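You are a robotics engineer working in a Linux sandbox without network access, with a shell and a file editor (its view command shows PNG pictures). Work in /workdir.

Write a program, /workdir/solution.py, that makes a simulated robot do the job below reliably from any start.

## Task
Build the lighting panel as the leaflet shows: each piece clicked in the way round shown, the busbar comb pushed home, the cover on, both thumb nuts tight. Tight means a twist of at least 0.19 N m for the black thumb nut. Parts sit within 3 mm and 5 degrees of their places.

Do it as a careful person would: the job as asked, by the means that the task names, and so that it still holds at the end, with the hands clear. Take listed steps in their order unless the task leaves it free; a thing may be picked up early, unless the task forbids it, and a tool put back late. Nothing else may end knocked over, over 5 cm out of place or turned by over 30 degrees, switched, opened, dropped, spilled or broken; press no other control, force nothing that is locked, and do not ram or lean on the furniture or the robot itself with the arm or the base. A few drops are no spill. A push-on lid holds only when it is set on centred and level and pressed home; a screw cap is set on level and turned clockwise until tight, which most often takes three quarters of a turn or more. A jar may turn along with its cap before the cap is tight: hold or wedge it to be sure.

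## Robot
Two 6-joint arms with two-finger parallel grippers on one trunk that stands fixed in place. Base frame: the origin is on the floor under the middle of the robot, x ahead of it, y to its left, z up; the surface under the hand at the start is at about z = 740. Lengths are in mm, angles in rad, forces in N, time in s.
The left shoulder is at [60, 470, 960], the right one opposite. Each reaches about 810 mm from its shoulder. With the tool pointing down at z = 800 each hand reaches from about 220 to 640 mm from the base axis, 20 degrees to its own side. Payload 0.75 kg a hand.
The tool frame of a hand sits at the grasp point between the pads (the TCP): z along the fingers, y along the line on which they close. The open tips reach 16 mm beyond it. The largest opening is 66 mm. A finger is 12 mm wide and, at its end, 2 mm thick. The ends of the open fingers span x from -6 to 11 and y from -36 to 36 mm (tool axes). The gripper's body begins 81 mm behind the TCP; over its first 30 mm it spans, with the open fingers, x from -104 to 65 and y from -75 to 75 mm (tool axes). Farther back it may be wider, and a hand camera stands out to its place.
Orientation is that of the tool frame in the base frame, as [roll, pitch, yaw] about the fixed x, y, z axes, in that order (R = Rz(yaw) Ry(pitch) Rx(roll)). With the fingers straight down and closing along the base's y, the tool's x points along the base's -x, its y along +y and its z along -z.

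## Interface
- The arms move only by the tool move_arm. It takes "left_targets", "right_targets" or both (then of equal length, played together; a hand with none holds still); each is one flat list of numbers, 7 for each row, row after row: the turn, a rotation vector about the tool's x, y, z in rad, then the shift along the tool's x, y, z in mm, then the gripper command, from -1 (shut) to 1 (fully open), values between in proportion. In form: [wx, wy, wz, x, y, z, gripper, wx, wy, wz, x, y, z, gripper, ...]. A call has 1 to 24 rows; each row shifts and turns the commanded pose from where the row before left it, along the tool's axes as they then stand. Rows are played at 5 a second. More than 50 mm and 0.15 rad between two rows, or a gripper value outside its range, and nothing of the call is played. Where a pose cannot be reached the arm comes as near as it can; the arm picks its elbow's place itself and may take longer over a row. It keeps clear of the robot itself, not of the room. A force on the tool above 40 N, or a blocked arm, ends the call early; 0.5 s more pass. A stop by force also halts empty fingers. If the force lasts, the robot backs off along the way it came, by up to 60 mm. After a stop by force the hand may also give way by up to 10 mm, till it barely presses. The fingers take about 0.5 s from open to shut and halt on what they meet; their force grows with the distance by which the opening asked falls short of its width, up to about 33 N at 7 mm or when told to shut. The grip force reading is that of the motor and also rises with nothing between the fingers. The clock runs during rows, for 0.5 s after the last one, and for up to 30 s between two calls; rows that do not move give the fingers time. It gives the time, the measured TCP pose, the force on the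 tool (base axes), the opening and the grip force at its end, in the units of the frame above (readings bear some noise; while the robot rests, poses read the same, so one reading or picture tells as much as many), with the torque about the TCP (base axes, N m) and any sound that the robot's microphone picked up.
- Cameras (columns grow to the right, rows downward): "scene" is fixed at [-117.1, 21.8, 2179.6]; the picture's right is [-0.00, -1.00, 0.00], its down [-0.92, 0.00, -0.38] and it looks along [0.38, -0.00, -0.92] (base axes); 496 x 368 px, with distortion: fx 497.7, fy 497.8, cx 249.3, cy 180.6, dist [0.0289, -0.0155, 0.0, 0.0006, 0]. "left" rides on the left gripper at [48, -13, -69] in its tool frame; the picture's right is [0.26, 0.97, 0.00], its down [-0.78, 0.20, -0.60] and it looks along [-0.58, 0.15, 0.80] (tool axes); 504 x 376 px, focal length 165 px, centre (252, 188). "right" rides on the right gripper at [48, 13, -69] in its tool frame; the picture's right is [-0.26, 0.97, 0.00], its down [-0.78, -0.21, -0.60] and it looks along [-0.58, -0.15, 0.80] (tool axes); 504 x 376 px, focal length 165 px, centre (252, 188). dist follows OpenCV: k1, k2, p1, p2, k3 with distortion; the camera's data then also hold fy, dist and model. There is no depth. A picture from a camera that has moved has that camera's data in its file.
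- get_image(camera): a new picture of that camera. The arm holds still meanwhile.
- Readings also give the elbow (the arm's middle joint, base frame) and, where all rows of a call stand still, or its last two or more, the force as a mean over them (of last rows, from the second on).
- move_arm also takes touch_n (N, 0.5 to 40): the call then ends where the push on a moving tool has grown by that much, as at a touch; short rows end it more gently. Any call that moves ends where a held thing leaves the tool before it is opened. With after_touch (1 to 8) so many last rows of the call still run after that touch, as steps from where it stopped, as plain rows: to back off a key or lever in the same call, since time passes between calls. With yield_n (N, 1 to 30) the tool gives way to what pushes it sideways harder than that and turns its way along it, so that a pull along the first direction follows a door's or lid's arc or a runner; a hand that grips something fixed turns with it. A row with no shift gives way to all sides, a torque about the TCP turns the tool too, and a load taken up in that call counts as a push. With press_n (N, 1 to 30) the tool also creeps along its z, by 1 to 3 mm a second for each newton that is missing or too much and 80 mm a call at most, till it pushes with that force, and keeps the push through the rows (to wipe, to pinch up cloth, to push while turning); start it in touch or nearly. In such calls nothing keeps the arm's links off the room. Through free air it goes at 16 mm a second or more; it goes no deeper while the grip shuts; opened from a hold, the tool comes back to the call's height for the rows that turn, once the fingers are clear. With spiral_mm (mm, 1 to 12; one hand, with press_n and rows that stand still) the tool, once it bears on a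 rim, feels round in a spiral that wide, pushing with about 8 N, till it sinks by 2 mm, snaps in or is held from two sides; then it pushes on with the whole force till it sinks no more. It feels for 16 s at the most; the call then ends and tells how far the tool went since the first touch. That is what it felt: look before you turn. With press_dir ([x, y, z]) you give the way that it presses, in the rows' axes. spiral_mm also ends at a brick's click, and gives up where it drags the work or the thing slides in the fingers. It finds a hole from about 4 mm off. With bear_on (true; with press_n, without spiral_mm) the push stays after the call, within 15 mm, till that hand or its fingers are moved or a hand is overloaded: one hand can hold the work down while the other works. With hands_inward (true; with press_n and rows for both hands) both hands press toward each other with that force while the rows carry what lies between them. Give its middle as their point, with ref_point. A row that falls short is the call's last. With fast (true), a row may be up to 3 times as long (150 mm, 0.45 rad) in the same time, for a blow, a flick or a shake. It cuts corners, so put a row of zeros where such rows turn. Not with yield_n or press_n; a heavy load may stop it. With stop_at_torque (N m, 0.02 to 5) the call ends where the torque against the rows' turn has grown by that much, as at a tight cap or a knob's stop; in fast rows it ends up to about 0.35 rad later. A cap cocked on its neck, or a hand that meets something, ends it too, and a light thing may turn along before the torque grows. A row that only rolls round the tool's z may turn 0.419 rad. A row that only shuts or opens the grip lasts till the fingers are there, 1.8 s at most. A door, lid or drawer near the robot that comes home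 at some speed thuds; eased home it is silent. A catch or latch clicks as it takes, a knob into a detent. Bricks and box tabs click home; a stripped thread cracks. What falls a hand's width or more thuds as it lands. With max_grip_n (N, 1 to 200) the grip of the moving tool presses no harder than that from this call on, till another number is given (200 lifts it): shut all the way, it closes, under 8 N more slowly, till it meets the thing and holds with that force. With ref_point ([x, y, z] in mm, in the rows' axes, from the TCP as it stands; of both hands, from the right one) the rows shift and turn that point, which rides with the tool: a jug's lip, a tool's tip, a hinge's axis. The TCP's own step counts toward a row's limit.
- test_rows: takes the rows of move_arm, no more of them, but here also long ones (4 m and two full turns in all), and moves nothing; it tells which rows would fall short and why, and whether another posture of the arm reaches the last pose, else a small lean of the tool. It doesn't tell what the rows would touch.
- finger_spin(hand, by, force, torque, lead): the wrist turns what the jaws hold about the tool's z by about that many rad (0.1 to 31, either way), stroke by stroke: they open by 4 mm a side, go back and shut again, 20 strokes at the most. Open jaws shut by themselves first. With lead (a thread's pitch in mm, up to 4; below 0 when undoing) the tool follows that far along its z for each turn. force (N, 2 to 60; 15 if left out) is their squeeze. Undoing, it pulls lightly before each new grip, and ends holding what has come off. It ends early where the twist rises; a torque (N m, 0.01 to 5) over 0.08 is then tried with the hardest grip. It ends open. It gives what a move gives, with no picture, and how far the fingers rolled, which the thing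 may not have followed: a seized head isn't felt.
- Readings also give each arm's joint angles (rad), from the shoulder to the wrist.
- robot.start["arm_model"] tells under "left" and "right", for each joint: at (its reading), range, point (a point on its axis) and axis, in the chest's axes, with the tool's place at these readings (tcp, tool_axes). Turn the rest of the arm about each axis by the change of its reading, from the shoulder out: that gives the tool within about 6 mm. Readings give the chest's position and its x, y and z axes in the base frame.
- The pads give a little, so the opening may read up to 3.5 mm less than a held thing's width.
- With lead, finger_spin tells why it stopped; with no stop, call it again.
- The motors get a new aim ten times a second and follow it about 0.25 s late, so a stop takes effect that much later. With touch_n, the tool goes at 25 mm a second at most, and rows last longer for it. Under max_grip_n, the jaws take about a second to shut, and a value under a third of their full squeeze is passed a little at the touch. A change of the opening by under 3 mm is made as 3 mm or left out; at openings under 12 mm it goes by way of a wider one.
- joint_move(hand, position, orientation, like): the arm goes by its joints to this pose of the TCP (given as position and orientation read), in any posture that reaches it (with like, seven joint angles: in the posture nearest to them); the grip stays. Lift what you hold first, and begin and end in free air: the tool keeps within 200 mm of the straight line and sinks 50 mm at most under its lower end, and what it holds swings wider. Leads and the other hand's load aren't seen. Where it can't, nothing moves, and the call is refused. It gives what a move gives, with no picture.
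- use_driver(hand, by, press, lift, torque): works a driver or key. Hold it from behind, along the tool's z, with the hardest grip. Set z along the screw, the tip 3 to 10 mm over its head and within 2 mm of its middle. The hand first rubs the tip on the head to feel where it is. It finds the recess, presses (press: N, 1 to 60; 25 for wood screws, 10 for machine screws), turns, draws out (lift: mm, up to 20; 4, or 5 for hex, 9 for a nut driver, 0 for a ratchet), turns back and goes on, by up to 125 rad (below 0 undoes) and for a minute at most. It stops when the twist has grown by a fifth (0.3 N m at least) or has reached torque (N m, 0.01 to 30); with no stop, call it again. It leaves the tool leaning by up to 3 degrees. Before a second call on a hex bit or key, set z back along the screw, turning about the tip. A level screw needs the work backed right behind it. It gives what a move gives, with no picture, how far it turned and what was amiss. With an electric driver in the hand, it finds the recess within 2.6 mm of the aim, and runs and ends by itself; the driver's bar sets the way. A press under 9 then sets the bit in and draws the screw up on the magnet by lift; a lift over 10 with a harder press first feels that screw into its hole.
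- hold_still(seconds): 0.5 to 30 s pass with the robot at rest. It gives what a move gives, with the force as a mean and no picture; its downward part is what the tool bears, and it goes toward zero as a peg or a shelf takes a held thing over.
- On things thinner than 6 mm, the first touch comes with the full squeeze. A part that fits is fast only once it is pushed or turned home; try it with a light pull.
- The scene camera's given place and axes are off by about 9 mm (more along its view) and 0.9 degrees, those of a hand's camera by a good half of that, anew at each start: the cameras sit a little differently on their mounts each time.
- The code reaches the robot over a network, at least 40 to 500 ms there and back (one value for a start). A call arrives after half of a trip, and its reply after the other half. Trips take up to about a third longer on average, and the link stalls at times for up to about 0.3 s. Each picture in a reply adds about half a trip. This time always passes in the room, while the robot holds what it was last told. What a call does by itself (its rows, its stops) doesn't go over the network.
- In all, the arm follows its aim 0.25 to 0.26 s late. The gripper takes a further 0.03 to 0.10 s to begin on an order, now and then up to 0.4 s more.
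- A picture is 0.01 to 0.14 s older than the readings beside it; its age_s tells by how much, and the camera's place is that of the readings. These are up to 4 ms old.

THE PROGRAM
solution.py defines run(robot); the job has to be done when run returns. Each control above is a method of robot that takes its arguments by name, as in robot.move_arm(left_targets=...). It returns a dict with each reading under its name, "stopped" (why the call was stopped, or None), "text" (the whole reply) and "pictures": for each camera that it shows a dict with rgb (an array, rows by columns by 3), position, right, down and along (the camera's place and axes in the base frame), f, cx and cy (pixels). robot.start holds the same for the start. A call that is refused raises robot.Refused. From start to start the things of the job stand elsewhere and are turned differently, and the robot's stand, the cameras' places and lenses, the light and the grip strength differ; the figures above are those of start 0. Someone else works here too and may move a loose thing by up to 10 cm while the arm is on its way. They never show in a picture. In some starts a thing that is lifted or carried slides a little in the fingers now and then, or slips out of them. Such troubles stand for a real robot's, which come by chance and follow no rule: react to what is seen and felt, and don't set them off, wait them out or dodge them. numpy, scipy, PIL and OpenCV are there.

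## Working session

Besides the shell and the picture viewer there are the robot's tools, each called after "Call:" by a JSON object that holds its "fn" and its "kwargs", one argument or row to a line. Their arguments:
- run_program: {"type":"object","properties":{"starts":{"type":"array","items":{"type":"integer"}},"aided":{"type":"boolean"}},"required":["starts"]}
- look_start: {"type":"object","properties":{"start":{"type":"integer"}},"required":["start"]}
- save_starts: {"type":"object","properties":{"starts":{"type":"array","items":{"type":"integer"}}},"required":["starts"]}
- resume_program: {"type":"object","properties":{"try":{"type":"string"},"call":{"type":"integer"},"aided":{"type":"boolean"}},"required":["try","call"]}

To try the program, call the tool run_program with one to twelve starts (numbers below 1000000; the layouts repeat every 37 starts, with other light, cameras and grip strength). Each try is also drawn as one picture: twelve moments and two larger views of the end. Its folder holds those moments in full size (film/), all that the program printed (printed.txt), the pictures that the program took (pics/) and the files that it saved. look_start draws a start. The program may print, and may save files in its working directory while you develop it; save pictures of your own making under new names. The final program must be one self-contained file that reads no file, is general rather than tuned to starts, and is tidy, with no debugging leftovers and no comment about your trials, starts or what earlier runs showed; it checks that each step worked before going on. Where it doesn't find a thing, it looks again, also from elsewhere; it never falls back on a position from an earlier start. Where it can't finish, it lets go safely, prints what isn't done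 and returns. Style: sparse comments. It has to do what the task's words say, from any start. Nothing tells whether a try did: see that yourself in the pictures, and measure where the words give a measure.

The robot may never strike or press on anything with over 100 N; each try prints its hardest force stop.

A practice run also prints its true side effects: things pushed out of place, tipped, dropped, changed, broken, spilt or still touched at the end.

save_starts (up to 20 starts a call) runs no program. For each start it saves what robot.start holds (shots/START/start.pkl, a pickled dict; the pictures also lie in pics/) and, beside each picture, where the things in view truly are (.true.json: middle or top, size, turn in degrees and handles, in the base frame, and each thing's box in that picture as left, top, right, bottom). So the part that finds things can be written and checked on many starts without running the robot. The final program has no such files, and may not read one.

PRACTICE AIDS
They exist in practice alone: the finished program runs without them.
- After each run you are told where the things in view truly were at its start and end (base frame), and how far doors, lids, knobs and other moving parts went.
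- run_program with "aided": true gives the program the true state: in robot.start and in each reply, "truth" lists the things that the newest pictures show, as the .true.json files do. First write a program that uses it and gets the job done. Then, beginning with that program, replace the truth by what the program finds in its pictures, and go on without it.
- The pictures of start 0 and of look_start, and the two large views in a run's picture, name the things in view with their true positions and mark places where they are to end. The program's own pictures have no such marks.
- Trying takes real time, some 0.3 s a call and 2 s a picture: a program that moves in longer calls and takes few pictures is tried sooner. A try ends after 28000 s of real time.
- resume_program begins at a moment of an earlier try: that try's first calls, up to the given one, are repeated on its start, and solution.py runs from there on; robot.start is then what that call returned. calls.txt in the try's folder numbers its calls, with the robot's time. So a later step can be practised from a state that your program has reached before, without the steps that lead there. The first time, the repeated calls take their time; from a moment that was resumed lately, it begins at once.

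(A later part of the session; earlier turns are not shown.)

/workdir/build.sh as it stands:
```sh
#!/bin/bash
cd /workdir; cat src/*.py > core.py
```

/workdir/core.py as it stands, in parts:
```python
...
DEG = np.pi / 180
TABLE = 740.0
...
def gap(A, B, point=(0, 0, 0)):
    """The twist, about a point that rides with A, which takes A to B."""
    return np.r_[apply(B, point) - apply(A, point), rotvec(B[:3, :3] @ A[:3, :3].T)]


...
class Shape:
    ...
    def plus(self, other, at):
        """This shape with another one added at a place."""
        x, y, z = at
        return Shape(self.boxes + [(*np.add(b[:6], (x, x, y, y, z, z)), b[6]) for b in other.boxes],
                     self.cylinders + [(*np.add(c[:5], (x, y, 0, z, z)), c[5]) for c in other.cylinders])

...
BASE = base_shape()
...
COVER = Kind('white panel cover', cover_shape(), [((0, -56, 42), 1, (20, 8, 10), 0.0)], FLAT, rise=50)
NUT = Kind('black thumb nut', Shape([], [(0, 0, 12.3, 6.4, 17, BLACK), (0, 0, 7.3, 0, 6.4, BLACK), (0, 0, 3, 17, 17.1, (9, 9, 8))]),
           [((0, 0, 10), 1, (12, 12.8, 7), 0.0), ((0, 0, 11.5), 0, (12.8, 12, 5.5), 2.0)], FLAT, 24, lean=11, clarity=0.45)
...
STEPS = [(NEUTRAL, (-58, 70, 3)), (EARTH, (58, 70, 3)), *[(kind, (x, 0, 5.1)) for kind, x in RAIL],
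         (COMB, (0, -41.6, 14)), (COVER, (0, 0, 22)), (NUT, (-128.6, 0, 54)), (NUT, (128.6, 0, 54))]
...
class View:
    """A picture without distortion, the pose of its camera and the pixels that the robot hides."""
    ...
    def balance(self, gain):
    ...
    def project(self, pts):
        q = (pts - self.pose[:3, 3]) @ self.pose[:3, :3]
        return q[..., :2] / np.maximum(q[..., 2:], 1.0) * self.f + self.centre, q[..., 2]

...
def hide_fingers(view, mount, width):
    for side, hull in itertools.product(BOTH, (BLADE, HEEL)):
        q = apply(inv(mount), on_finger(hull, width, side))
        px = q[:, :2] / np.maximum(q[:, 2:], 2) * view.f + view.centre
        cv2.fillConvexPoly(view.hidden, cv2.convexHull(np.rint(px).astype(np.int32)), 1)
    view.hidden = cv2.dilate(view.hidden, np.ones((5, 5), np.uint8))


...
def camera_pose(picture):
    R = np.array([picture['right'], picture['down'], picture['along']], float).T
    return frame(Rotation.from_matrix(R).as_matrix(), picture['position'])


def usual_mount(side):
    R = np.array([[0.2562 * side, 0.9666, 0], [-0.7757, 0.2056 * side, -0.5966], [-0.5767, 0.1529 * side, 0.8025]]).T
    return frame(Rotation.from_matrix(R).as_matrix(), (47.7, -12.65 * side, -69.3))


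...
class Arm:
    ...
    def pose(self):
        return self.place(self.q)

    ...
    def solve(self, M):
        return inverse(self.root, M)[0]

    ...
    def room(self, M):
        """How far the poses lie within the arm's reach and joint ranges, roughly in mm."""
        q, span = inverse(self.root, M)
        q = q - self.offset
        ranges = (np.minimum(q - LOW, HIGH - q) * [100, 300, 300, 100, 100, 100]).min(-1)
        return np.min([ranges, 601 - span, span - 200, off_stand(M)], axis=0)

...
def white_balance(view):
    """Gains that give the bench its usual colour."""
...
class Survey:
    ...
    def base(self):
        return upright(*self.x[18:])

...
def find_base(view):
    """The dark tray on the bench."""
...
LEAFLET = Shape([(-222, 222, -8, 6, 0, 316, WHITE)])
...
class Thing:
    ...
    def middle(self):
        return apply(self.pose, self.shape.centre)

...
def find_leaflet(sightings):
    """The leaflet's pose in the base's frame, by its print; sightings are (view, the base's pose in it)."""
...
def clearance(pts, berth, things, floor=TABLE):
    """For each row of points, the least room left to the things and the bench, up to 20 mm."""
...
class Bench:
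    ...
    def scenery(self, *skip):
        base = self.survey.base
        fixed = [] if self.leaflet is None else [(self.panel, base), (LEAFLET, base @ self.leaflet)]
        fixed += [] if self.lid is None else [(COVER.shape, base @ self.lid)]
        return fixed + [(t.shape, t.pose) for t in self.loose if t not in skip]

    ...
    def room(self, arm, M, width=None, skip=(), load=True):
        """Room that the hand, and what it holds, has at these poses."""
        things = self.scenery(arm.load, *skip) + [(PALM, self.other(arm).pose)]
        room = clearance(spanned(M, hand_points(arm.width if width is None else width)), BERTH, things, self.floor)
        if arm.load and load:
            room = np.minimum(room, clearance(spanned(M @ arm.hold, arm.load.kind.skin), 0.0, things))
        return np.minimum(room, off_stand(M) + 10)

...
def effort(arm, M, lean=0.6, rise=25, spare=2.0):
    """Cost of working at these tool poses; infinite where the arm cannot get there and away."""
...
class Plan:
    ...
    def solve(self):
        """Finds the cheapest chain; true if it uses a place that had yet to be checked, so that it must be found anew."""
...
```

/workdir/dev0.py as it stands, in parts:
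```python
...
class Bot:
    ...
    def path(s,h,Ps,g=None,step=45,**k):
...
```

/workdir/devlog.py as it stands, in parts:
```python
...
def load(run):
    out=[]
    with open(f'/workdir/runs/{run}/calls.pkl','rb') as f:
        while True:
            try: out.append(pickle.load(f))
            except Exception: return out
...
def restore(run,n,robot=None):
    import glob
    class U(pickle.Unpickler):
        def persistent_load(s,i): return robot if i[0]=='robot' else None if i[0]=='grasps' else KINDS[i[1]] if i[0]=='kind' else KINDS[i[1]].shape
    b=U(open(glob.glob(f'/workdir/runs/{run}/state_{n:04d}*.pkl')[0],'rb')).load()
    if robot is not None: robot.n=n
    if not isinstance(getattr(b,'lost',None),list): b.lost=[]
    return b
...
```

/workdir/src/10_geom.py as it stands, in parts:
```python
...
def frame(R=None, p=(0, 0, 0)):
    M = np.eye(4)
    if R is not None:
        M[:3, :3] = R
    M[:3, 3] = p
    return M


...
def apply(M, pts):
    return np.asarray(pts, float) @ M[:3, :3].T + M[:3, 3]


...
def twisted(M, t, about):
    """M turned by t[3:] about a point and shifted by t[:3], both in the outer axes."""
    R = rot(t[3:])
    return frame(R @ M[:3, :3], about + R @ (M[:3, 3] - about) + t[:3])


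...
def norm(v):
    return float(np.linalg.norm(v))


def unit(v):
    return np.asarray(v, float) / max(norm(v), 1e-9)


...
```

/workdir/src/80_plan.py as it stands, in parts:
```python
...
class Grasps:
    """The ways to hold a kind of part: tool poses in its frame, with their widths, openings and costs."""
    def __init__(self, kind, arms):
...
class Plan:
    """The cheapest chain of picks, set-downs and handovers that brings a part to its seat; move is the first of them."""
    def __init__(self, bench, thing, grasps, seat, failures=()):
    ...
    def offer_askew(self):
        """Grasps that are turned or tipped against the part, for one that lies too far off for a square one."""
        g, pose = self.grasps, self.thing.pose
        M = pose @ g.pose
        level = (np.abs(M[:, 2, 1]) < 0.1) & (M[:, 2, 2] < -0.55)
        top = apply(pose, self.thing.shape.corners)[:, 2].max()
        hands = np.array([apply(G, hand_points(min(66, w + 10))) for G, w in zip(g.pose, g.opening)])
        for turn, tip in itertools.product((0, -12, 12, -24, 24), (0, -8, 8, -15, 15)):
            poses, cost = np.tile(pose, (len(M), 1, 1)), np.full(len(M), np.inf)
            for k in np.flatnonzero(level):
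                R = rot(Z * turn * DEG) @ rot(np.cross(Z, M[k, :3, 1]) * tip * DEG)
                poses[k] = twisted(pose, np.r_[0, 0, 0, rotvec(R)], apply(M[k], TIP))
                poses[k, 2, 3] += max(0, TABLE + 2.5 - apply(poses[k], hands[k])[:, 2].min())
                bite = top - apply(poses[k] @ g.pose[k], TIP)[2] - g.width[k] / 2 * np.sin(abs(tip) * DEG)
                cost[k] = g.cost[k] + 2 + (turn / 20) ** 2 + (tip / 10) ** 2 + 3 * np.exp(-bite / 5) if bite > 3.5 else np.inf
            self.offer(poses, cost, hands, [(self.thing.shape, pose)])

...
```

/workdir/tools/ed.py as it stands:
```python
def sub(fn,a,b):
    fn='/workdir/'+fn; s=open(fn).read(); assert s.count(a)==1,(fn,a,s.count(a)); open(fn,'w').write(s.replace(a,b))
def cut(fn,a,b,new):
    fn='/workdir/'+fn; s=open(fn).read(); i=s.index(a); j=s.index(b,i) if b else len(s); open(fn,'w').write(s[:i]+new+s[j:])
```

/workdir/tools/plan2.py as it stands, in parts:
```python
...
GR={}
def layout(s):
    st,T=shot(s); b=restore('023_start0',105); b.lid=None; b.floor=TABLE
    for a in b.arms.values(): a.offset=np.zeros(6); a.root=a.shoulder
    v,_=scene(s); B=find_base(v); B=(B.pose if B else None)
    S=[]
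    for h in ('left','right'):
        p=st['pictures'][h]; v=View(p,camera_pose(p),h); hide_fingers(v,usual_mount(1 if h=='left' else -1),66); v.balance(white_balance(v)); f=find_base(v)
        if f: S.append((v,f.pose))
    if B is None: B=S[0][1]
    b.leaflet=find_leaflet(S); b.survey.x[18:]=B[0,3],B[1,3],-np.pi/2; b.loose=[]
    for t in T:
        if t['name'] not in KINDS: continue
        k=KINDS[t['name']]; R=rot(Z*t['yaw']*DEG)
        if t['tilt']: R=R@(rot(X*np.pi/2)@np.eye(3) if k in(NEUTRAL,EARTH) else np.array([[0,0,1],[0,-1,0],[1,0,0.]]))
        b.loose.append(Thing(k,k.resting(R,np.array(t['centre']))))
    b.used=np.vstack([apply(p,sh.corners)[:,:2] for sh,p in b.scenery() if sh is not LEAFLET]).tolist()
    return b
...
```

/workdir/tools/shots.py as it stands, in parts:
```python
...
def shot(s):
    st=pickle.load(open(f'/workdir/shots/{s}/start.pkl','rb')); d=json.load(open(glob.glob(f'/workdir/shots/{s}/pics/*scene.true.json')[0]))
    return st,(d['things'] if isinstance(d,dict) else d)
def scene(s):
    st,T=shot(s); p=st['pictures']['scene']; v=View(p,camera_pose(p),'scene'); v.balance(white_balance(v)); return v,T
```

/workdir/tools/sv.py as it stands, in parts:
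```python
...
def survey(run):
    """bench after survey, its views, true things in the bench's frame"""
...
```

```bash
cd /workdir/tools; export OMP_NUM_THREADS=1 OPENBLAS_NUM_THREADS=1; cat shots.py; time python plan2.py 2>&1 | tail -40
```

```text
import sys,json,glob; sys.path.insert(0,'/workdir'); sys.path.insert(0,'/workdir/tools')
from core import *; from devlog import *
def shot(s):
    st=pickle.load(open(f'/workdir/shots/{s}/start.pkl','rb')); d=json.load(open(glob.glob(f'/workdir/shots/{s}/pics/*scene.true.json')[0]))
    return st,(d['things'] if isinstance(d,dict) else d)
def scene(s):
    st,T=shot(s); p=st['pictures']['scene']; v=View(p,camera_pose(p),'scene'); v.balance(white_balance(v)); return v,T
0 [466  66] NONE11(01) 13s
1 [426 118]  14s
3 [422 131] ~24/8TpPF10 ~12/0tstf40 6s
2 [403 125] ~24/0TpPF0 7s
5 [486  78] NONE1(10) 6s
4 [426  94]  7s
7 [421  38] ~24/0TpPF10 5s
6 [449 141]  6s
8 [489  81] NONE1(10) 6s
9 [405   9]  8s
10 [461  94] ~12/15tPSTF0 7s
11 [418 221] NONE1(01) 8s
12 [428 180] ~24/8TpPF10 7s
13 [483  83] NONE1(10) 7s
14 [372 -23]  9s
15 [414 119]  5s
16 [427 -81] NONE11(01) 7s
17 [423 144]  10s
18 [456  63] NONE11(01) 8s
19 [412  90]  8s
20 [433  21]  6s
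21 [427 110] NONE15(01) 7s
22 [ 432 -167] ~12/0Tpf10 8s
23 [422 206] ~0/8tstPSTF10 9s
24 [407 140]  9s
25 [421 112] ~12/8tPSTF0 6s
26 [432  66]  5s
28 [411 144]  8s
27 [410 126]  14s
29 [484 164] ~12/0TpPF10 ~24/8TF30 NONE15(01) 7s
30 [401  92]  9s
31 [413 174]  7s
32 [386  90] ~0/8TF10 10s
33 [416 110]  7s
34 [395  96] NONE12(01) NONE15(01) 6s
35 [436  98] ~0/8TStf40 NONE15(01) 6s
36 [382 -25] ~24/8Tpf10 ~0/8tstf0 15s
real	2m55.370s
user	5m11.530s
sys	0m4.560s
```

```bash
cd /workdir/tools; export OMP_NUM_THREADS=1 OPENBLAS_NUM_THREADS=1; cat plan3.py; cat > far.py <<'EOF'
from shots import *
for s in range(37):
    st,T=shot(s); out=[]
    for t in T:
        c=np.array(t['centre']) if 'centre' in t else None
        if t['name'] in KINDS:
            d=[np.hypot(c[0]-60,c[1]-470*k) for k in (1,-1)]; k=np.argmin(d); az=np.degrees(np.arctan2(c[1]-470*(1,-1)[k],c[0]-60))
            if min(d)>625: out.append('%s%s(%d,%d) d%d yaw-az %d'%(t['name'][-9:],'_' if t['tilt'] else '',c[0],c[1],min(d),(t['yaw']-az+90)%180-90))
    print(s,'; '.join(out))
EOF
python far.py
```

```text
from plan2 import *
def top(b,th,s,i):
    im=np.full((300,300,3),255,np.uint8); c=th.middle
    for sh,p in b.scenery():
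        h=cv2.convexHull(np.int32(150-(apply(p,sh.corners)-c)[:,1::-1]*.8)); cv2.polylines(im,[h],1,(0,0,255) if p is th.pose else (0,0,0))
    for a in b.arms.values(): cv2.line(im,(150,150),tuple(np.int32(150-unit(a.root-c)[1::-1]*60).tolist()),(0,180,0))
    cv2.putText(im,f'{s}:{i} {th.kind.name[-12:]}',(3,14),0,.5,(255,0,0)); return im
ims=[]
for a in sys.argv[1:]:
    s,i=map(int,a.split(':')); b=layout(s)
    for kind,at in STEPS[:i]:
        th=min([t for t in b.loose if t.kind is kind],key=lambda t:min(norm(a.root-t.middle) for a in b.arms.values())); b.loose.remove(th); b.panel=b.panel.plus(kind.shape,at)
    kind=STEPS[i][0]; g=GR[kind]=GR.get(kind) or Grasps(kind)
    for th in [t for t in b.loose if t.kind is kind]:
        arm=min(b.arms.values(),key=lambda a:norm(a.root-th.middle)); d=th.middle-arm.root
        P=[th.pose@t for t in (kind.turns if kind is NUT else [np.eye(4)])]
        M=np.concatenate([p@g.pose for p in P]); pts=np.concatenate([apply(p,g.hand) for p in P]); tab=clearance(pts,BERTH,[]); al=clearance(pts,BERTH,b.scenery(th)); e=np.isfinite(effort(arm,M)); r=arm.room(M)
        print(a,kind.name[-8:],th.middle[:2].round(),'dist %.0f'%norm(d[:2]),(np.arccos(np.abs(th.pose[:3,:3].T@unit(d*[1,1,0])))/DEG).round(),'table',(tab>.9).sum(),'free',(al>.9).sum(),'reach&table',(e&(tab>.9)).sum(),'room %.0f'%r[tab>.9].max(),'clear %.1f'%al[e].max(initial=-99),'maxtilt %.0f'%(np.arccos(-M[tab>.9,2,2].max())/DEG))
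        ims.append(top(b,th,s,i))
tile(ims,6)
0 earth bar_(698,419) d640 yaw-az 30; n breaker(597,-148) d626 yaw-az 69;  end stop_(636,-68) d702 yaw-az -86; thumb nut(766,-360) d714 yaw-az 66
1 earth bar_(697,365) d645 yaw-az -36;  end stop_(576,97) d636 yaw-az 58
2 utral bar_(724,515) d665 yaw-az 74; in switch_(576,-67) d654 yaw-az 65; me switch_(585,58) d667 yaw-az 64; thumb nut(677,-219) d666 yaw-az -1
3 earth bar_(707,422) d648 yaw-az -83; me switch_(603,-18) d706 yaw-az -38; ing piece_(707,-284) d673 yaw-az -52
4 utral bar_(734,329) d688 yaw-az -30; me switch_(580,-116) d629 yaw-az -57; thumb nut(674,-282) d642 yaw-az -11
5 utral bar_(636,127) d670 yaw-az 37; thumb nut(686,-257) d661 yaw-az -2
6 sbar comb(580,85) d647 yaw-az -33; earth bar_(690,445) d630 yaw-az 28; me switch_(572,-99) d632 yaw-az -88;  end stop_(663,-304) d625 yaw-az 68; thumb nut(695,-171) d701 yaw-az 17
7 utral bar_(612,94) d667 yaw-az -61; in switch_(701,-463) d641 yaw-az -39; kage trip_(669,-269) d641 yaw-az 29;  end stop_(583,-59) d665 yaw-az -4
8 me switch_(627,-79) d688 yaw-az 83;  end stop_(668,-253) d645 yaw-az -53
9 in switch_(674,-344) d626 yaw-az 52; me switch_(586,60) d666 yaw-az 23;  end stop_(594,-117) d640 yaw-az -84
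10 kage trip_(666,-293) d631 yaw-az -28; me switch_(662,-124) d694 yaw-az 73
11 e breaker(556,-87) d626 yaw-az 76; me switch_(586,22) d690 yaw-az 62; thumb nut(607,109) d655 yaw-az 56
12 earth bar_(722,526) d664 yaw-az -79; kage trip_(576,-75) d649 yaw-az 32; me switch_(694,-184) d695 yaw-az 72;  end stop_(616,90) d673 yaw-az 67
13 utral bar_(637,154) d657 yaw-az -48; in switch_(623,-89) d679 yaw-az 48; ing piece_(721,-305) d681 yaw-az -58
14 
15 ing piece_(582,-57) d665 yaw-az 52
16 earth bar_(731,344) d682 yaw-az 11; ing piece_(681,-398) d625 yaw-az 46;  end stop_(553,21) d666 yaw-az 53
17 sbar comb(584,82) d652 yaw-az -46;  end stop_(587,-34) d683 yaw-az -4; thumb nut(659,-261) d634 yaw-az -1
18 utral bar_(716,431) d657 yaw-az 11; me switch_(633,176) d644 yaw-az 22; ing piece_(698,-229) d682 yaw-az 63;  end stop_(632,37) d717 yaw-az -43
19 sbar comb(580,115) d629 yaw-az -8; thumb nut(567,-38) d666 yaw-az 86
20 utral bar_(698,406) d641 yaw-az -35; in switch_(715,-324) d671 yaw-az 64
21 me switch_(656,-253) d634 yaw-az 50; thumb nut(574,-3) d694 yaw-az -16
22 sbar comb(562,-32) d666 yaw-az 88; utral bar_(632,153) d653 yaw-az 57;  end stop_(700,-661) d667 yaw-az 26
23 in switch_(705,-172) d710 yaw-az 41; me switch_(583,-55) d667 yaw-az -81; ing piece_(600,85) d663 yaw-az -11
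24 me switch_(571,-73) d647 yaw-az 37; thumb nut(631,-207) d628 yaw-az 50
25 in switch_(704,-150) d719 yaw-az -37; me switch_(567,-94) d631 yaw-az -11
26 earth bar_(682,351) d633 yaw-az 56
27 in switch_(700,-274) d669 yaw-az -55; me switch_(587,44) d677 yaw-az -60
28 me switch_(574,68) d652 yaw-az 36; thumb nut(554,-36) d657 yaw-az 89; thumb nut(608,-35) d699 yaw-az 59
29 utral bar_(638,186) d644 yaw-az -67; me switch_(646,-151) d667 yaw-az 75; ing piece_(667,-261) d641 yaw-az -40;  end stop_(596,-35) d690 yaw-az 17; thumb nut(649,48) d724 yaw-az 74
30 in switch_(575,-45) d667 yaw-az 60; thumb nut(744,-279) d710 yaw-az 35
31 me switch_(596,31) d692 yaw-az 61
32 me switch_(544,-60) d634 yaw-az -37
33 in switch_(665,-267) d638 yaw-az -79; ing piece_(582,12) d694 yaw-az -62; thumb nut(588,-65) d665 yaw-az -57
34 sbar comb(594,106) d646 yaw-az -53; in switch_(698,-338) d651 yaw-az -65; thumb nut(605,-17) d708 yaw-az 4
35 me switch_(650,-120) d686 yaw-az 64; thumb nut(616,-20) d715 yaw-az 76
36 earth bar_(662,210) d655 yaw-az 84
```

```bash
cd /workdir/tools; export OMP_NUM_THREADS=1 OPENBLAS_NUM_THREADS=1; python - <<'EOF'
import pickle
st=pickle.load(open('/workdir/shots/0/start.pkl','rb'))
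m=st['arm_model']['left']
print([ (j['range']) for j in (m['joints'] if 'joints' in m else m)])
EOF
sed -i 's/Grasps(kind)/Grasps(kind,b.arms.values())/' plan3.py; python plan3.py 0:11 16:11 18:11 11:1 21:15 29:15 34:15 35:15 34:12
```

```text
0:11 end stop [636. -68.] dist 702 [90.  3. 87.] table 30 free 13 reach&table 0 room -15 clear -99.0 maxtilt 50
16:11 end stop [553.  21.] dist 667 [90. 37. 53.] table 30 free 5 reach&table 2 room 20 clear -2.0 maxtilt 50
18:11 end stop [632.  37.] dist 717 [90. 46. 44.] table 30 free 23 reach&table 0 room -61 clear -99.0 maxtilt 50
11:1 arth bar [659. 437.] dist 600 [ 0. 90. 90.] table 48 free 0 reach&table 10 room 64 clear -7.5 maxtilt 45
21:15 humb nut [574.  -3.] dist 694 [16. 74. 90.] table 1632 free 720 reach&table 80 room 34 clear -2.2 maxtilt 50
29:15 humb nut [649.  48.] dist 725 [75. 15. 90.] table 1632 free 1118 reach&table 20 room 17 clear -8.5 maxtilt 50
34:15 humb nut [605. -17.] dist 709 [ 4. 86. 90.] table 1632 free 18 reach&table 50 room 27 clear -3.2 maxtilt 50
35:15 humb nut [616. -20.] dist 715 [76. 14. 90.] table 1632 free 616 reach&table 34 room 22 clear -0.0 maxtilt 50
34:12 bar comb [594. 106.] dist 646 [54. 36. 90.] table 40 free 0 reach&table 4 room 34 clear -13.6 maxtilt 45Traceback (most recent call last):
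  File "<stdin>", line 4, in <module>
TypeError: string indices must be integers, not 'str'
```

View /workdir/v/a.png

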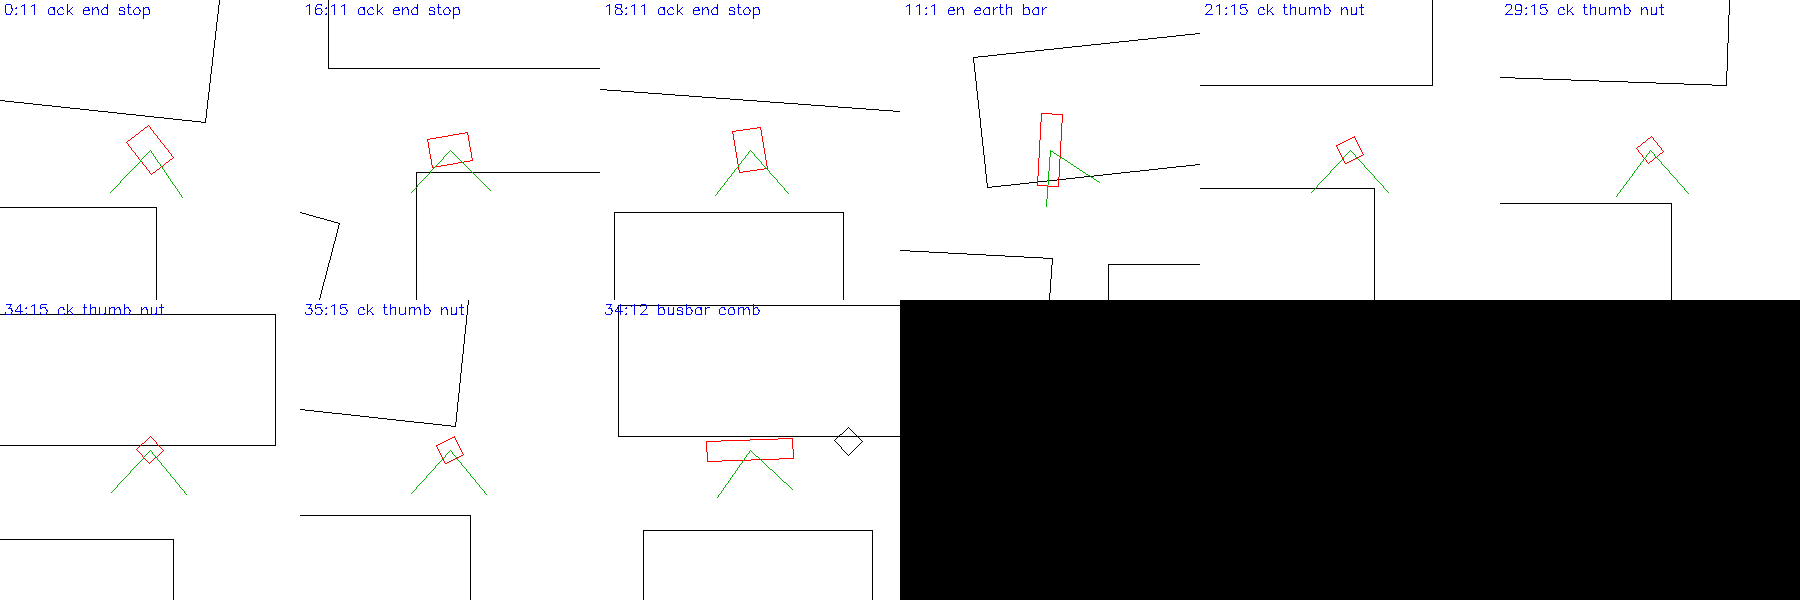

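```bash
cd /workdir/tools; python - <<'EOF'
import pickle
st=pickle.load(open('/workdir/shots/0/start.pkl','rb'))
m=st['arm_model']['left']
print(str(m)[:1500])
EOF
```

```text
{'at': [0.93427, 0.42987, 0.0, 1.10008, 0.00175, 1.63363, 0.92782], 'range': [[-3.05433, 3.05433], [-1.81514, 1.22173], [0.0, 0.0], [0.03491, 3.10669], [-3.05433, 3.05433], [-1.8326, 2.19911], [-3.05433, 3.05433]], 'point': [[60.0, 470.0, -48.1], [60.0, 470.0, 0.0], [60.0, 470.0, 0.0], [166.5, 325.9, 247.9], [285.3, 165.3, 256.1], [344.7, 84.9, 260.2], [343.2, 86.6, 155.4]], 'axis': [[0.0, 0.0, -1.0], [0.8041, 0.5945, 0.0], [0.0, 0.0, 0.0], [0.8041, 0.5945, 0.0], [-0.594, 0.8035, -0.0409], [0.8042, 0.5944, -0.0018], [0.0145, -0.0166, 0.9998]], 'slides': [False, False, False, False, False, False, False], 'tcp': [341.9, 88.2, 60.5], 'tool_axes': [[-0.9999, 0.0055, 0.0138], [0.0057, 0.9998, 0.0165], [-0.0137, 0.0166, -0.9998]]}
```

```bash
cd /workdir/tools; export OMP_NUM_THREADS=1 OPENBLAS_NUM_THREADS=1; cat > leaf4.py <<'EOF'
from shots import *
for s in (0,11,34,5):
    st,T=shot(s); print(s,[{k:t[k] for k in t if k in('name','centre','size','yaw','tilt')} for t in T if t['name'] not in KINDS])
for s in (1,2,3,4,6,7,9,10):
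    run='042_start%d'%s; n=int(sorted(glob.glob(f'/workdir/runs/{run}/state_*.pkl'))[0].split('state_')[1][:4]); b=restore(run,n)
    st,T=shot(s); t=[t for t in T if 'leaflet' in t['name']][0]; M=b.survey.base@b.leaflet
    print(s,apply(M,LEAFLET.centre).round(),np.degrees(np.arctan2(M[1,0],M[0,0])).round(),t['centre'],t['yaw'],b.survey.x[18:].round(2), [np.round(np.degrees(a.offset),1) for a in b.arms.values()])
EOF
python leaf4.py
```

```text
0 []
11 []
34 []
5 []Traceback (most recent call last):
  File "/workdir/tools/leaf4.py", line 6, in <module>
    st,T=shot(s); t=[t for t in T if 'leaflet' in t['name']][0]; M=b.survey.base@b.leaflet
                    ~~~~~~~~~~~~~~~~~~~~~~~~~~~~~~~~~~~~~~~~^^^
IndexError: list index out of range
```

```bash
cd /workdir; python - <<'EOF'
import json,glob,collections
c=collections.Counter()
for s in range(37):
    for f in glob.glob(f'shots/{s}/pics/*.true.json'):
        d=json.load(open(f)); d=d['things'] if isinstance(d,dict) else d
        for t in d: c[t['name']]+=1
print(c)
d=json.load(open('shots/0/pics/000_scene.true.json')); print(str(d)[:600]); print(d.keys() if isinstance(d,dict) else '')
EOF
cat tools/leaf3.py; ls runs/042_start2 | head -30; cat runs/042_start2/printed.txt | head -20
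```

```text
Counter({'green breaker': 222, 'blue breaker': 222, 'black thumb nut': 222, 'busbar comb': 111, 'white panel cover': 111, 'blue neutral bar': 111, 'green earth bar': 111, 'red main switch': 111, 'black earth leakage trip': 111, 'yellow breaker': 111, 'grey time switch': 111, 'white blanking piece': 111, 'black end stop': 111})
{'time_s': 0.0, 'things': [{'name': 'busbar comb', 'centre': [332.0, 77.0, 748.0], 'size': [107.0, 26.0, 17.0], 'yaw': 89.0, 'tilt': 0, 'foot_top_z': [740.0, 757.0], 'box': [214, 221, 251, 231]}, {'name': 'white panel cover', 'centre': [408.0, 410.0, 766.0], 'size': [286.0, 196.0, 52.0], 'yaw': -91.0, 'tilt': 0, 'foot_top_z': [740.0, 792.0], 'box': [70, 169, 171, 236]}, {'name': 'blue neutral bar', 'centre': [574.0, 322.0, 748.0], 'size': [90.0, 16.0, 26.0], 'yaw': -150.0, 'tilt': 90, 'foot_top_z': [740.0, 756.0], 'box': [147, 140, 166, 166]}, {'name': 'green earth bar', 'centre': [698.0, 419.
dict_keys(['time_s', 'things'])
from shots import *
ims=[]
for s in range(37):
    st,T=shot(s); S=[]
    for h in ('scene','left','right'):
        p=st['pictures'][h]; v=View(p,camera_pose(p),h); g=white_balance(v)
        if h!='scene': hide_fingers(v,usual_mount(1 if h=='left' else -1),66)
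        if g is not None: v.balance(g)
        f=find_base(v)
        if f.support>150: S.append((v,f.pose))
    t0=time.time(); L=find_leaflet(S); print(s,len(S),L[:2,3],'%.0f %.1fs'%(np.arctan2(L[1,0],L[0,0])/DEG,time.time()-t0),end=' | ')
    g=np.moveaxis(np.mgrid[340:-30:-2.0,-250:250:2.0],0,-1); v,B=S[0]; P=apply(B@L,np.dstack([g[...,1],0*g[...,0],g[...,0]]))
    im=np.clip(v.sample(v.project(P)[0]),0,255).astype(np.uint8)[:,:,::-1].copy()
    cv2.rectangle(im,(18,16),(232,170),(0,0,255),1); ims.append(im)
tile(ims,7)
calls.pkl
calls.txt
film
film.png
log.txt
pics
printed.txt
solution.py
state_0122.pkl
state_0180_1.pkl
state_0236_2.pkl
state_0292_3.pkl
state_0321_4.pkl
state_0356_5.pkl
state_0382_6.pkl
state_0410_7.pkl
state_0437_8.pkl
state_0465_9.pkl
state_0534_10.pkl
state_0563_11.pkl
state_0643_12.pkl
state_0686_13.pkl
state_0710_14.pkl
state_1033_15.pkl
views
TROUBLE the nut is not on its stud 1080
TROUBLE the black thumb nut is not as it was 1082
FAILED Traceback (most recent call last):
. File "solution.py", line 12, in run
.   F.advance(); save(F.bench,'_%d'%F.step); nv=dump_views(nv)
.   ~~~~~~~~~^^
. File "/workdir/core.py", line 2079, in advance
.   plan = self.plan(kind, at, failures)
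. File "/workdir/core.py", line 1953, in plan
.   raise Trouble('found no way to bring the %s' % kind.name)
core.Trouble: found no way to bring the black thumb nut

step 15 call 1173 cpu 198 wall 1442 MB 453
```

```bash
cd /workdir/tools; export OMP_NUM_THREADS=1 OPENBLAS_NUM_THREADS=1; cat > mklay2.py <<'EOF'
from shots import *
from multiprocessing import Pool
from scipy.optimize import least_squares
def job(s):
    st,T=shot(s); v,_=scene(s); T=[t for t in T if t['name'] in KINDS and 'cover' not in t['name']]
    c=np.array([t['centre'] for t in T]); px=np.array([[(t['box'][0]+t['box'][2])/2-.5,(t['box'][1]+t['box'][3])/2-.5] for t in T]); P=v.pose.copy()
    def r(x): v.pose=twisted(P,x,P[:3,3]); return np.r_[(v.project(c)[0]-px).ravel()/.6,x/[9,9,15,.015,.015,.015]]
    x=least_squares(r,np.zeros(6),loss='soft_l1').x; r(x); f=find_base(v); S=[(v,f.pose)] if f else []
    for h in ('left','right'):
        p=st['pictures'][h]; w=View(p,camera_pose(p),h); hide_fingers(w,usual_mount(1 if h=='left' else -1),66); w.balance(white_balance(w)); g=find_base(w)
        if g: S.append((w,g.pose))
    L=find_leaflet(S); B=S[0][1]; p=apply(B,BASE.centre); e=v.pose[:3,3]; p=e+(p-e)*(TABLE+BASE.centre[2]-e[2])/(p[2]-e[2])
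    print(s,bool(f),p[:2].round(),round(np.degrees(np.arctan2(B[1,0],B[0,0]))),L[:2,3],round(np.arctan2(L[1,0],L[0,0])/DEG),end=' | ',flush=True)
    return p[:2],L
if __name__=='__main__':
    with Pool(2) as p: pickle.dump(p.map(job,range(37),1),open('/workdir/lay2.pkl','wb'))
    print()
    for s in (1,2,3,4,6,7,9,10):
        run='042_start%d'%s; n=int(sorted(glob.glob(f'/workdir/runs/{run}/state_*.pkl'))[0].split('state_')[1][:4]); b=restore(run,n); L=b.leaflet
        print(s,b.survey.x[18:].round(2),L[:2,3],round(np.arctan2(L[1,0],L[0,0])/DEG),[np.round(np.degrees(a.offset),1) for a in b.arms.values()])
EOF
python mklay2.py
```

```text
4 False [424.  94.] -90 [ 76. 234.] 0 | 2 True [427. 123.] -90 [ 48. 250.] -10 | 5 True [478.  76.] -90 [-26. 230.] 0 | 6 True [426. 122.] -90 [-58. 240.] -6 | 7 False [423.  37.] -90 [-38. 260.] -6 | 8 True [475.  75.] -89 [ 26. 244.] 4 | 10 True [475.  73.] -90 [-80. 234.] 4 | 9 True [425.  23.] -90 [ 32. 256.] -4 | 11 True [422. 225.] -90 [ 42. 228.] 0 | 12 True [428. 172.] -89 [ 64. 256.] -2 | 13 False [482.  83.] -87 [-54. 256.] 6 | 14 False [372. -22.] -87 [  0. 202.] -4 | 16 True [425. -75.] -90 [-32. 240.] 2 | 17 False [420. 138.] -93 [-70. 256.] 2 | 21 False [428. 109.] -92 [ -6. 234.] 0 | 20 False [432.  21.] -93 [ 38. 256.] 10 | 22 False [ 429. -164.] -89 [-22. 234.] -6 | 23 False [425. 203.] -92 [  6. 244.] -8 | 24 True [426. 125.] -90 [ 64. 228.] -2 | 26 False [430.  67.] -90 [ 10. 214.] -4 | 29 True [476. 174.] -90 [ -6. 260.] 0 | 30 True [427.  75.] -90 [ -6. 224.] -6 | 31 True [427. 173.] -90 [ 64. 244.] 0 | 34 True [425. 123.] -90 [ 58. 244.] 8 | 35 True [425. 122.] -90 [-96. 246.] -6 | 36 False [380. -24.] -86 [ 32. 256.] -8 | multiprocessing.pool.RemoteTraceback: 
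"""
Traceback (most recent call last):
  File "/workdir/tools/mklay2.py", line 6, in job
    c=np.array([t['centre'] for t in T]); px=np.array([[(t['box'][0]+t['box'][2])/2-.5,(t['box'][1]+t['box'][3])/2-.5] for t in T]); P=v.pose.copy()
                                                         ~^^^^^^^
KeyError: 'box'
"""

The above exception was the direct cause of the following exception:

Traceback (most recent call last):
  File "/workdir/tools/mklay2.py", line 16, in <module>
    with Pool(2) as p: pickle.dump(p.map(job,range(37),1),open('/workdir/lay2.pkl','wb'))
                                   ~~~~~^^^^^^^^^^^^^^^^^
KeyError: 'box'
```

```bash
cd /workdir/tools; export OMP_NUM_THREADS=1 OPENBLAS_NUM_THREADS=1; sed -i "s/and 'cover' not in t\['name'\]\]/and 'cover' not in t['name'] and 'box' in t]/; s/    return p\[:2\],L/    return np.round((p[:2]-25)\/50)*50+25,L/; s/^    print(s,bool(f).*$//" mklay2.py; python mklay2.py
python - <<'EOF'
import sys; sys.path.insert(0,'/workdir/tools')
from ed import *
cut('tools/plan2.py',"    v,_=scene(s); B=","    for t in T:","    xy,b.leaflet=pickle.load(open('/workdir/lay2.pkl','rb'))[s%37]; b.survey.x[18:]=*xy,-np.pi/2; b.loose=[]\n")
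import pickle; L=pickle.load(open('/workdir/lay2.pkl','rb')); print([(s,*map(int,p),*map(int,l[:2,3])) for s,(p,l) in enumerate(L)])
EOF
python plan2.py 2>&1 | tail -40 | cut -c1-170 | grep NONE
```

```text
1 [423.   127.    -1.58] [ 44. 246.] -8 [array([-0.7,  0.2,  0.1,  2.7, -0.1,  1.5]), array([-0.8,  0. , -0.1,  2.1,  1.8, -0.5])]
2 [418.47 125.73  -1.56] [ 58. 250.] -4 [array([ 0.2,  0.1,  0.1, -0.3,  2.1, -1.7]), array([-0.4,  0.2,  0.3,  1.4,  1. ,  3.1])]
3 [425.89 127.08  -1.57] [ 70. 234.] 4 [array([-0.3,  0.1, -0.1,  1.8,  0.2,  1.1]), array([ 0. , -0.1, -0.1,  1.2, -1. , -3.9])]
4 [426.62  70.42  -1.58] [ 86. 250.] 6 [array([-0.9,  0.1, -0.3,  0.3, -2.2, -0.2]), array([-1. ,  0.2,  0.1,  0.5,  2.1,  0.5])]
6 [425.57 121.54  -1.58] [-60. 240.] -6 [array([-0.5,  0.1,  0.1,  0.2, -1.4, -7.8]), array([-0.2,  0.2, -0.2, -1. ,  2. , -0.4])]
7 [424.86  20.03  -1.58] [-38. 254.] -8 [array([-0.8,  0.1, -0.2,  0.1, -1.2, -0.1]), array([ 0.5,  0.3, -0.1, -3. ,  1.1, -0.7])]
9 [421.81  26.11  -1.57] [ 38. 260.] 0 [array([ 0.3, -0. ,  0.2, -0.6,  0.6,  2.8]), array([-0. ,  0.1, -0.2,  1.1,  0.3, -3.1])]
10 [474.64  70.69  -1.57] [-74. 234.] 6 [array([ 0.6,  0. ,  0. , -3.5, -0.2,  1.8]), array([ 0.6,  0.1, -0.1, -1.9, -0.4, -3.5])]
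[(0, 475, 75, -16, 250), (1, 425, 125, 42, 244), (2, 425, 125, 48, 250), (3, 425, 125, 74, 234), (4, 425, 75, 76, 234), (5, 475, 75, -26, 230), (6, 425, 125, -58, 240), (7, 425, 25, -38, 260), (8, 475, 75, 26, 244), (9, 425, 25, 32, 256), (10, 475, 75, -80, 234), (11, 425, 225, 42, 228), (12, 425, 175, 64, 256), (13, 475, 75, -54, 256), (14, 375, -25, 0, 202), (15, 425, 125, -32, 234), (16, 425, -75, -32, 240), (17, 425, 125, -70, 256), (18, 475, 75, 22, 250), (19, 425, 75, -22, 240), (20, 425, 25, 38, 256), (21, 425, 125, -6, 234), (22, 425, -175, -22, 234), (23, 425, 225, 6, 244), (24, 425, 125, 64, 228), (25, 425, 125, -90, 230), (26, 425, 75, 10, 214), (27, 425, 125, -70, 244), (28, 425, 175, 38, 230), (29, 475, 175, -6, 260), (30, 425, 75, -6, 224), (31, 425, 175, 64, 244), (32, 375, 75, 10, 244), (33, 425, 125, 42, 228), (34, 425, 125, 58, 244), (35, 425, 125, -96, 246), (36, 375, -25, 32, 256)]
0 [475  75] NONE11(01) 13s
5 [475  75] NONE10(01) 7s
16 [425 -75] NONE11(01) 5s
18 [475  75] NONE11(01) 5s
19 [425  75] NONE15(01) 5s
21 [425 125] NONE15(01) 5s
29 [475 175] ~12/0TpPF10 ~24/8TF30 NONE15(01) 6s
```

```bash
cd /workdir/tools; export OMP_NUM_THREADS=1 OPENBLAS_NUM_THREADS=1; python - <<'EOF'
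import sys; sys.path.insert(0,'/workdir/tools')
from ed import *
sub('src/80_plan.py',"itertools.product((0, -12, 12, -24, 24), (0, -8, 8, -15, 15))","itertools.product(range(-48, 49, 12), (0, -8, 8, -15, 15))")
EOF
../build.sh; cat > plan4.py <<'EOF'
from plan2 import *
def job(s):
    b=layout(s); out=[]; things=list(b.loose); loose=list(b.loose); used=[]; P=BASE
    def cost(th,at):
        g=GR[th.kind]=GR.get(th.kind) or Grasps(th.kind,b.arms.values())
        p=Plan.__new__(Plan); p.solve=lambda:False; p.stage=lambda:None; p.__init__(b,th,g,b.survey.base@frame(p=at)); a,k=np.unravel_index(p.first.argmin(),p.first.shape); t=gap(th.pose,p.starts[a,k]) if np.isfinite(p.first.min()) else np.zeros(6)
        return p.first.min(),'%.1f'%p.first.min()+('~%.0f/%.0f'%(abs(t[5])/DEG,norm(t[3:5])/DEG) if th.kind is not NUT and norm(t)>.01 else '')
    for i,(kind,at) in enumerate(STEPS):
        (c,txt),th=min([(cost(th,at),th) for th in b.loose if th.kind is kind],key=lambda x:x[0][0])
        if c>3.5:
            keep=b.panel,b.lid,b.loose; b.panel,b.lid=BASE,None; c1=cost(th,at)[1]; b.loose=loose; c0=cost(th,at)[1]; b.panel,b.lid,b.loose=keep
            out.append('%d:%s %s early %s alone %s;'%(i,kind.name[-4:],txt,c0,c1))
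        b.loose=[t for t in b.loose if t is not th]; b.fitted.append(kind)
        if kind is COVER: b.lid=frame(p=at)
        else: b.panel=b.panel.plus(kind.shape,at)
    if out: print(s,*out,flush=True)
if __name__=='__main__':
    with Pool(2) as p: p.map(job,list(map(int,sys.argv[1:])) or range(37),1)
EOF
time python plan4.py
```

```text
0 11:stop inf early inf alone inf;
2 0: bar 6.4~24/0 early 6.4~24/0 alone 6.4~24/0;
3 1: bar 6.5~24/8 early 6.5~24/8 alone 6.5~24/8; 9:itch 5.0~12/0 early 5.5~12/8 alone 5.0~12/0;
5 10:iece inf early inf alone inf;
7 0: bar 5.2~24/0 early 5.2~24/0 alone 5.2~24/0;
8 9:itch 5.9~12/8 early 6.4~12/8 alone 5.9~12/8;
10 2:itch 7.1~12/15 early 7.1~12/15 alone 7.1~12/15;
12 1: bar 6.8~24/8 early 6.8~24/8 alone 6.8~24/8;
16 11:stop inf early inf alone inf;
18 11:stop inf early inf alone inf;
19 15: nut inf early 1.2 alone 1.0;
21 15: nut inf early 1.1 alone 1.1;
22 0: bar 4.1~12/0 early 4.1~12/0 alone 4.1~12/0;
23 2:itch 4.6~0/8 early 4.6~0/8 alone 4.6~0/8;
25 2:itch 5.9~12/8 early 5.9~12/8 alone 5.9~12/8;
26 1: bar 4.8~12/8 early 4.8~12/8 alone 4.8~12/8;
27 9:itch 5.0~12/0 early 2.2 alone 2.2;
29 0: bar 4.3~12/0 early 4.3~12/0 alone 4.3~12/0; 13:over 6.1~24/8 early 6.1~24/8 alone 6.1~24/8; 15: nut inf early 2.5 alone 2.5;
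35 10:iece 4.6~0/8 early 4.6~0/8 alone 4.6~0/8;
34 0: bar 3.5 early 3.5 alone 3.5;
36 1: bar 6.7~24/8 early 6.7~24/8 alone 6.7~24/8;
real	1m27.137s
user	2m47.629s
sys	0m1.427s
```

```bash
cd /workdir/tools; export OMP_NUM_THREADS=1 OPENBLAS_NUM_THREADS=1; cat > plan5.py <<'EOF'
from plan2 import *
for a in sys.argv[1:]:
    s,i=map(int,a.split(':')); b=layout(s); kind=STEPS[i][0]; g=GR[kind]=GR.get(kind) or Grasps(kind,b.arms.values())
    th=[t for t in b.loose if t.kind is kind][0]; b.loose=[th]; print(a,th.middle.round(),b.survey.x[18:20])
    for arm in b.arms.values():
        d=th.middle-arm.root
        if norm(d[:2])>740: continue
        print(' ',arm.hand,round(norm(d[:2])),(np.arccos(np.abs(th.pose[:3,:3].T@unit(d*[1,1,0])))/DEG).round())
        M=th.pose@g.pose; pts=apply(th.pose,g.hand); tab=clearance(pts,BERTH,[]); al=clearance(pts,BERTH,b.scenery(th)); r=arm.room(M); q=arm.solve(M)
        for k in np.argsort(-r)[:60]:
            if tab[k]>-3 and r[k]>-40: print('   axis',np.abs(g.pose[k,:3,1]).argmax(),'tilt %.0f'%(np.arccos(-M[k,2,2])/DEG),'tip %.1f table %.1f all %.1f room %.0f'%(apply(M[k],TIP)[2]-TABLE,tab[k],al[k],r[k]),(q[k]/DEG).round(),np.isfinite(effort(arm,M[k])))
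EOF
python plan5.py 0:11 16:11 18:11 5:10
```

```text
0:11 [636. -68. 745.] [475.  75.]
  right 702 [90.  3. 87.]
   axis 2 tilt 30 tip 4.1 table 1.8 all 1.8 room -15 [ 34.  70.  34.   3.  46. 175.] False
   axis 2 tilt 30 tip 4.1 table 1.3 all 1.3 room -17 [34. 73. 29.  3. 49. -5.] False
16:11 [553.  21. 745.] [425. -75.]
  left 667 [90. 37. 53.]
   axis 2 tilt 30 tip 4.1 table 1.8 all -2.9 room 20 [ -36.   66.   44.  -26.   51. -124.] True
   axis 2 tilt 30 tip 4.1 table 1.3 all -2.4 room 16 [-36.  67.  41. -25.  52.  55.] True
   axis 1 tilt 50 tip 5.4 table 1.1 all -4.2 room -9 [-56.  71.  41.  56.  59. -94.] False
   axis 1 tilt 40 tip 4.8 table 1.9 all -2.3 room -12 [-54.  72.  35.  42.  61.  98.] False
   axis 1 tilt 40 tip 4.8 table 1.2 all -1.9 room -14 [-54.  72.  34.  41.  62. -81.] False
  right 696 [90. 56. 34.]
   axis 1 tilt 50 tip 5.4 table 1.1 all -4.2 room 20 [ 55.  66.  53. -60.  37.  86.] True
   axis 1 tilt 40 tip 4.8 table 1.9 all -2.3 room 11 [  53.   68.   44.  -39.   43. -115.] True
   axis 1 tilt 40 tip 4.8 table 1.2 all -1.9 room 7 [ 53.  68.  42. -38.  44.  64.] True
   axis 1 tilt 30 tip 4.1 table 1.8 all -2.4 room -32 [  51.   76.   23.  -22.   59. -132.] False
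18:11 [632.  37. 745.] [475.  75.]
  left 717 [90. 46. 44.]
5:10 [339.  35. 749.] [475.  75.]
  left 517 [90. 51. 39.]
   axis 1 tilt 0 tip 5.8 table 5.8 all -1.9 room 84 [-56.  45.  79.   0.  56.  40.] True
   axis 1 tilt 0 tip 1.8 table 1.8 all -2.3 room 83 [-56.  45.  79.   0.  55.  40.] True
   axis 1 tilt 10 tip 6.6 table 5.8 all -2.3 room 70 [-59.  50.  69.   7.  69.  35.] True
   axis 1 tilt 10 tip 6.6 table 5.6 all -1.8 room 64 [-53.  41.  88. -10.  44.  50.] True
   axis 1 tilt 10 tip 2.7 table 1.7 all -2.2 room 63 [-53.  41.  88. -10.  44.  50.] True
   axis 1 tilt 10 tip 6.6 table 5.8 all -1.8 room 63 [ -53.   40.   89.  -10.   43. -130.] True
   axis 1 tilt 10 tip 2.7 table 1.9 all -2.0 room 62 [ -53.   41.   89.  -10.   43. -130.] True
   axis 1 tilt 20 tip 7.3 table 5.4 all -1.9 room 47 [-50.  38.  96. -26.  35.  66.] True
   axis 1 tilt 20 tip 3.5 table 1.6 all -1.8 room 47 [-50.  39.  95. -26.  34.  66.] True
   axis 1 tilt 50 tip 8.2 table 3.9 all -8.3 room 47 [-40.  41. 109. -95.  39. 140.] True
   axis 1 tilt 0 tip 5.8 table 5.8 all -1.8 room 46 [ -56.   44.   81.    0.   55. -140.] True
   axis 1 tilt 0 tip 1.8 table 1.8 all -2.2 room 46 [ -56.   45.   81.    0.   54. -140.] True
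   axis 1 tilt 20 tip 7.3 table 5.7 all -2.0 room 46 [ -49.   38.   97.  -26.   34. -113.] True
   axis 1 tilt 50 tip 5.6 table 1.3 all -8.0 room 46 [-41.  41. 109. -95.  39. 140.] True
   axis 1 tilt 20 tip 3.5 table 2.0 all -1.9 room 46 [ -50.   39.   96.  -27.   34. -113.] True
   axis 1 tilt 40 tip 8.1 table 5.2 all -3.6 room 43 [-43.  38. 107. -77.  32. -59.] True
   axis 1 tilt 40 tip 8.1 table 4.5 all -2.0 room 42 [-43.  38. 106. -76.  32. 119.] True
   axis 1 tilt 40 tip 5.0 table 2.1 all -6.7 room 42 [-43.  39. 107. -78.  32. -59.] True
   axis 1 tilt 40 tip 5.0 table 1.4 all -2.0 room 42 [-44.  39. 106. -76.  32. 119.] True
   axis 1 tilt 30 tip 7.8 table 5.0 all -2.1 room 39 [-47.  37. 102. -50.  30.  91.] True
   axis 1 tilt 30 tip 4.3 table 1.5 all -1.9 room 39 [-47.  38. 101. -50.  30.  91.] True
   axis 1 tilt 30 tip 7.8 table 5.5 all -2.2 room 38 [-46.  37. 103. -51.  29. -87.] True
   axis 1 tilt 30 tip 4.3 table 2.0 all -2.0 room 38 [-46.  38. 102. -51.  29. -87.] True
   axis 1 tilt 10 tip 5.6 table 4.7 all -2.4 room 37 [ -58.   50.   71.    7.   68. -145.] True
   axis 2 tilt 30 tip 11.3 table 8.5 all 8.5 room 28 [-72.  41.  93.  44.  41. -98.] True
   axis 2 tilt 45 tip 9.5 table 5.5 all 5.5 room 8 [ -77.   44.   97.   68.   46. -124.] False
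  right 577 [90. 67. 23.]
   axis 1 tilt 10 tip 5.6 table 4.7 all -2.4 room 35 [ 61.  58.  53.   5.  60. -25.] True
   axis 2 tilt 30 tip 11.3 table 8.5 all 8.5 room 28 [ 74.  52.  70. -36.  58.  99.] True
   axis 1 tilt 10 tip 6.6 table 5.8 all -2.3 room 21 [ 60.  57.  56.   5.  58. 154.] True
   axis 2 tilt 45 tip 9.5 table 5.5 all 5.5 room 8 [ 79.  55.  71. -53.  62. 115.] False
   axis 1 tilt 0 tip 5.8 table 5.8 all -1.9 room 7 [ 62.  68.  33.   0.  79. 158.] True
   axis 1 tilt 0 tip 1.8 table 1.8 all -2.3 room 7 [ 62.  68.  33.   0.  78. 158.] True
   axis 1 tilt 0 tip 5.8 table 5.8 all -1.8 room -6 [ 62.  71.  27.   0.  82. -22.] False
   axis 1 tilt 0 tip 1.8 table 1.8 all -2.2 room -8 [ 62.  71.  27.   0.  82. -22.] False
   axis 2 tilt 30 tip 11.3 table 9.0 all 9.0 room -27 [ 75.  52.  70. -36.  58. -80.] False
```

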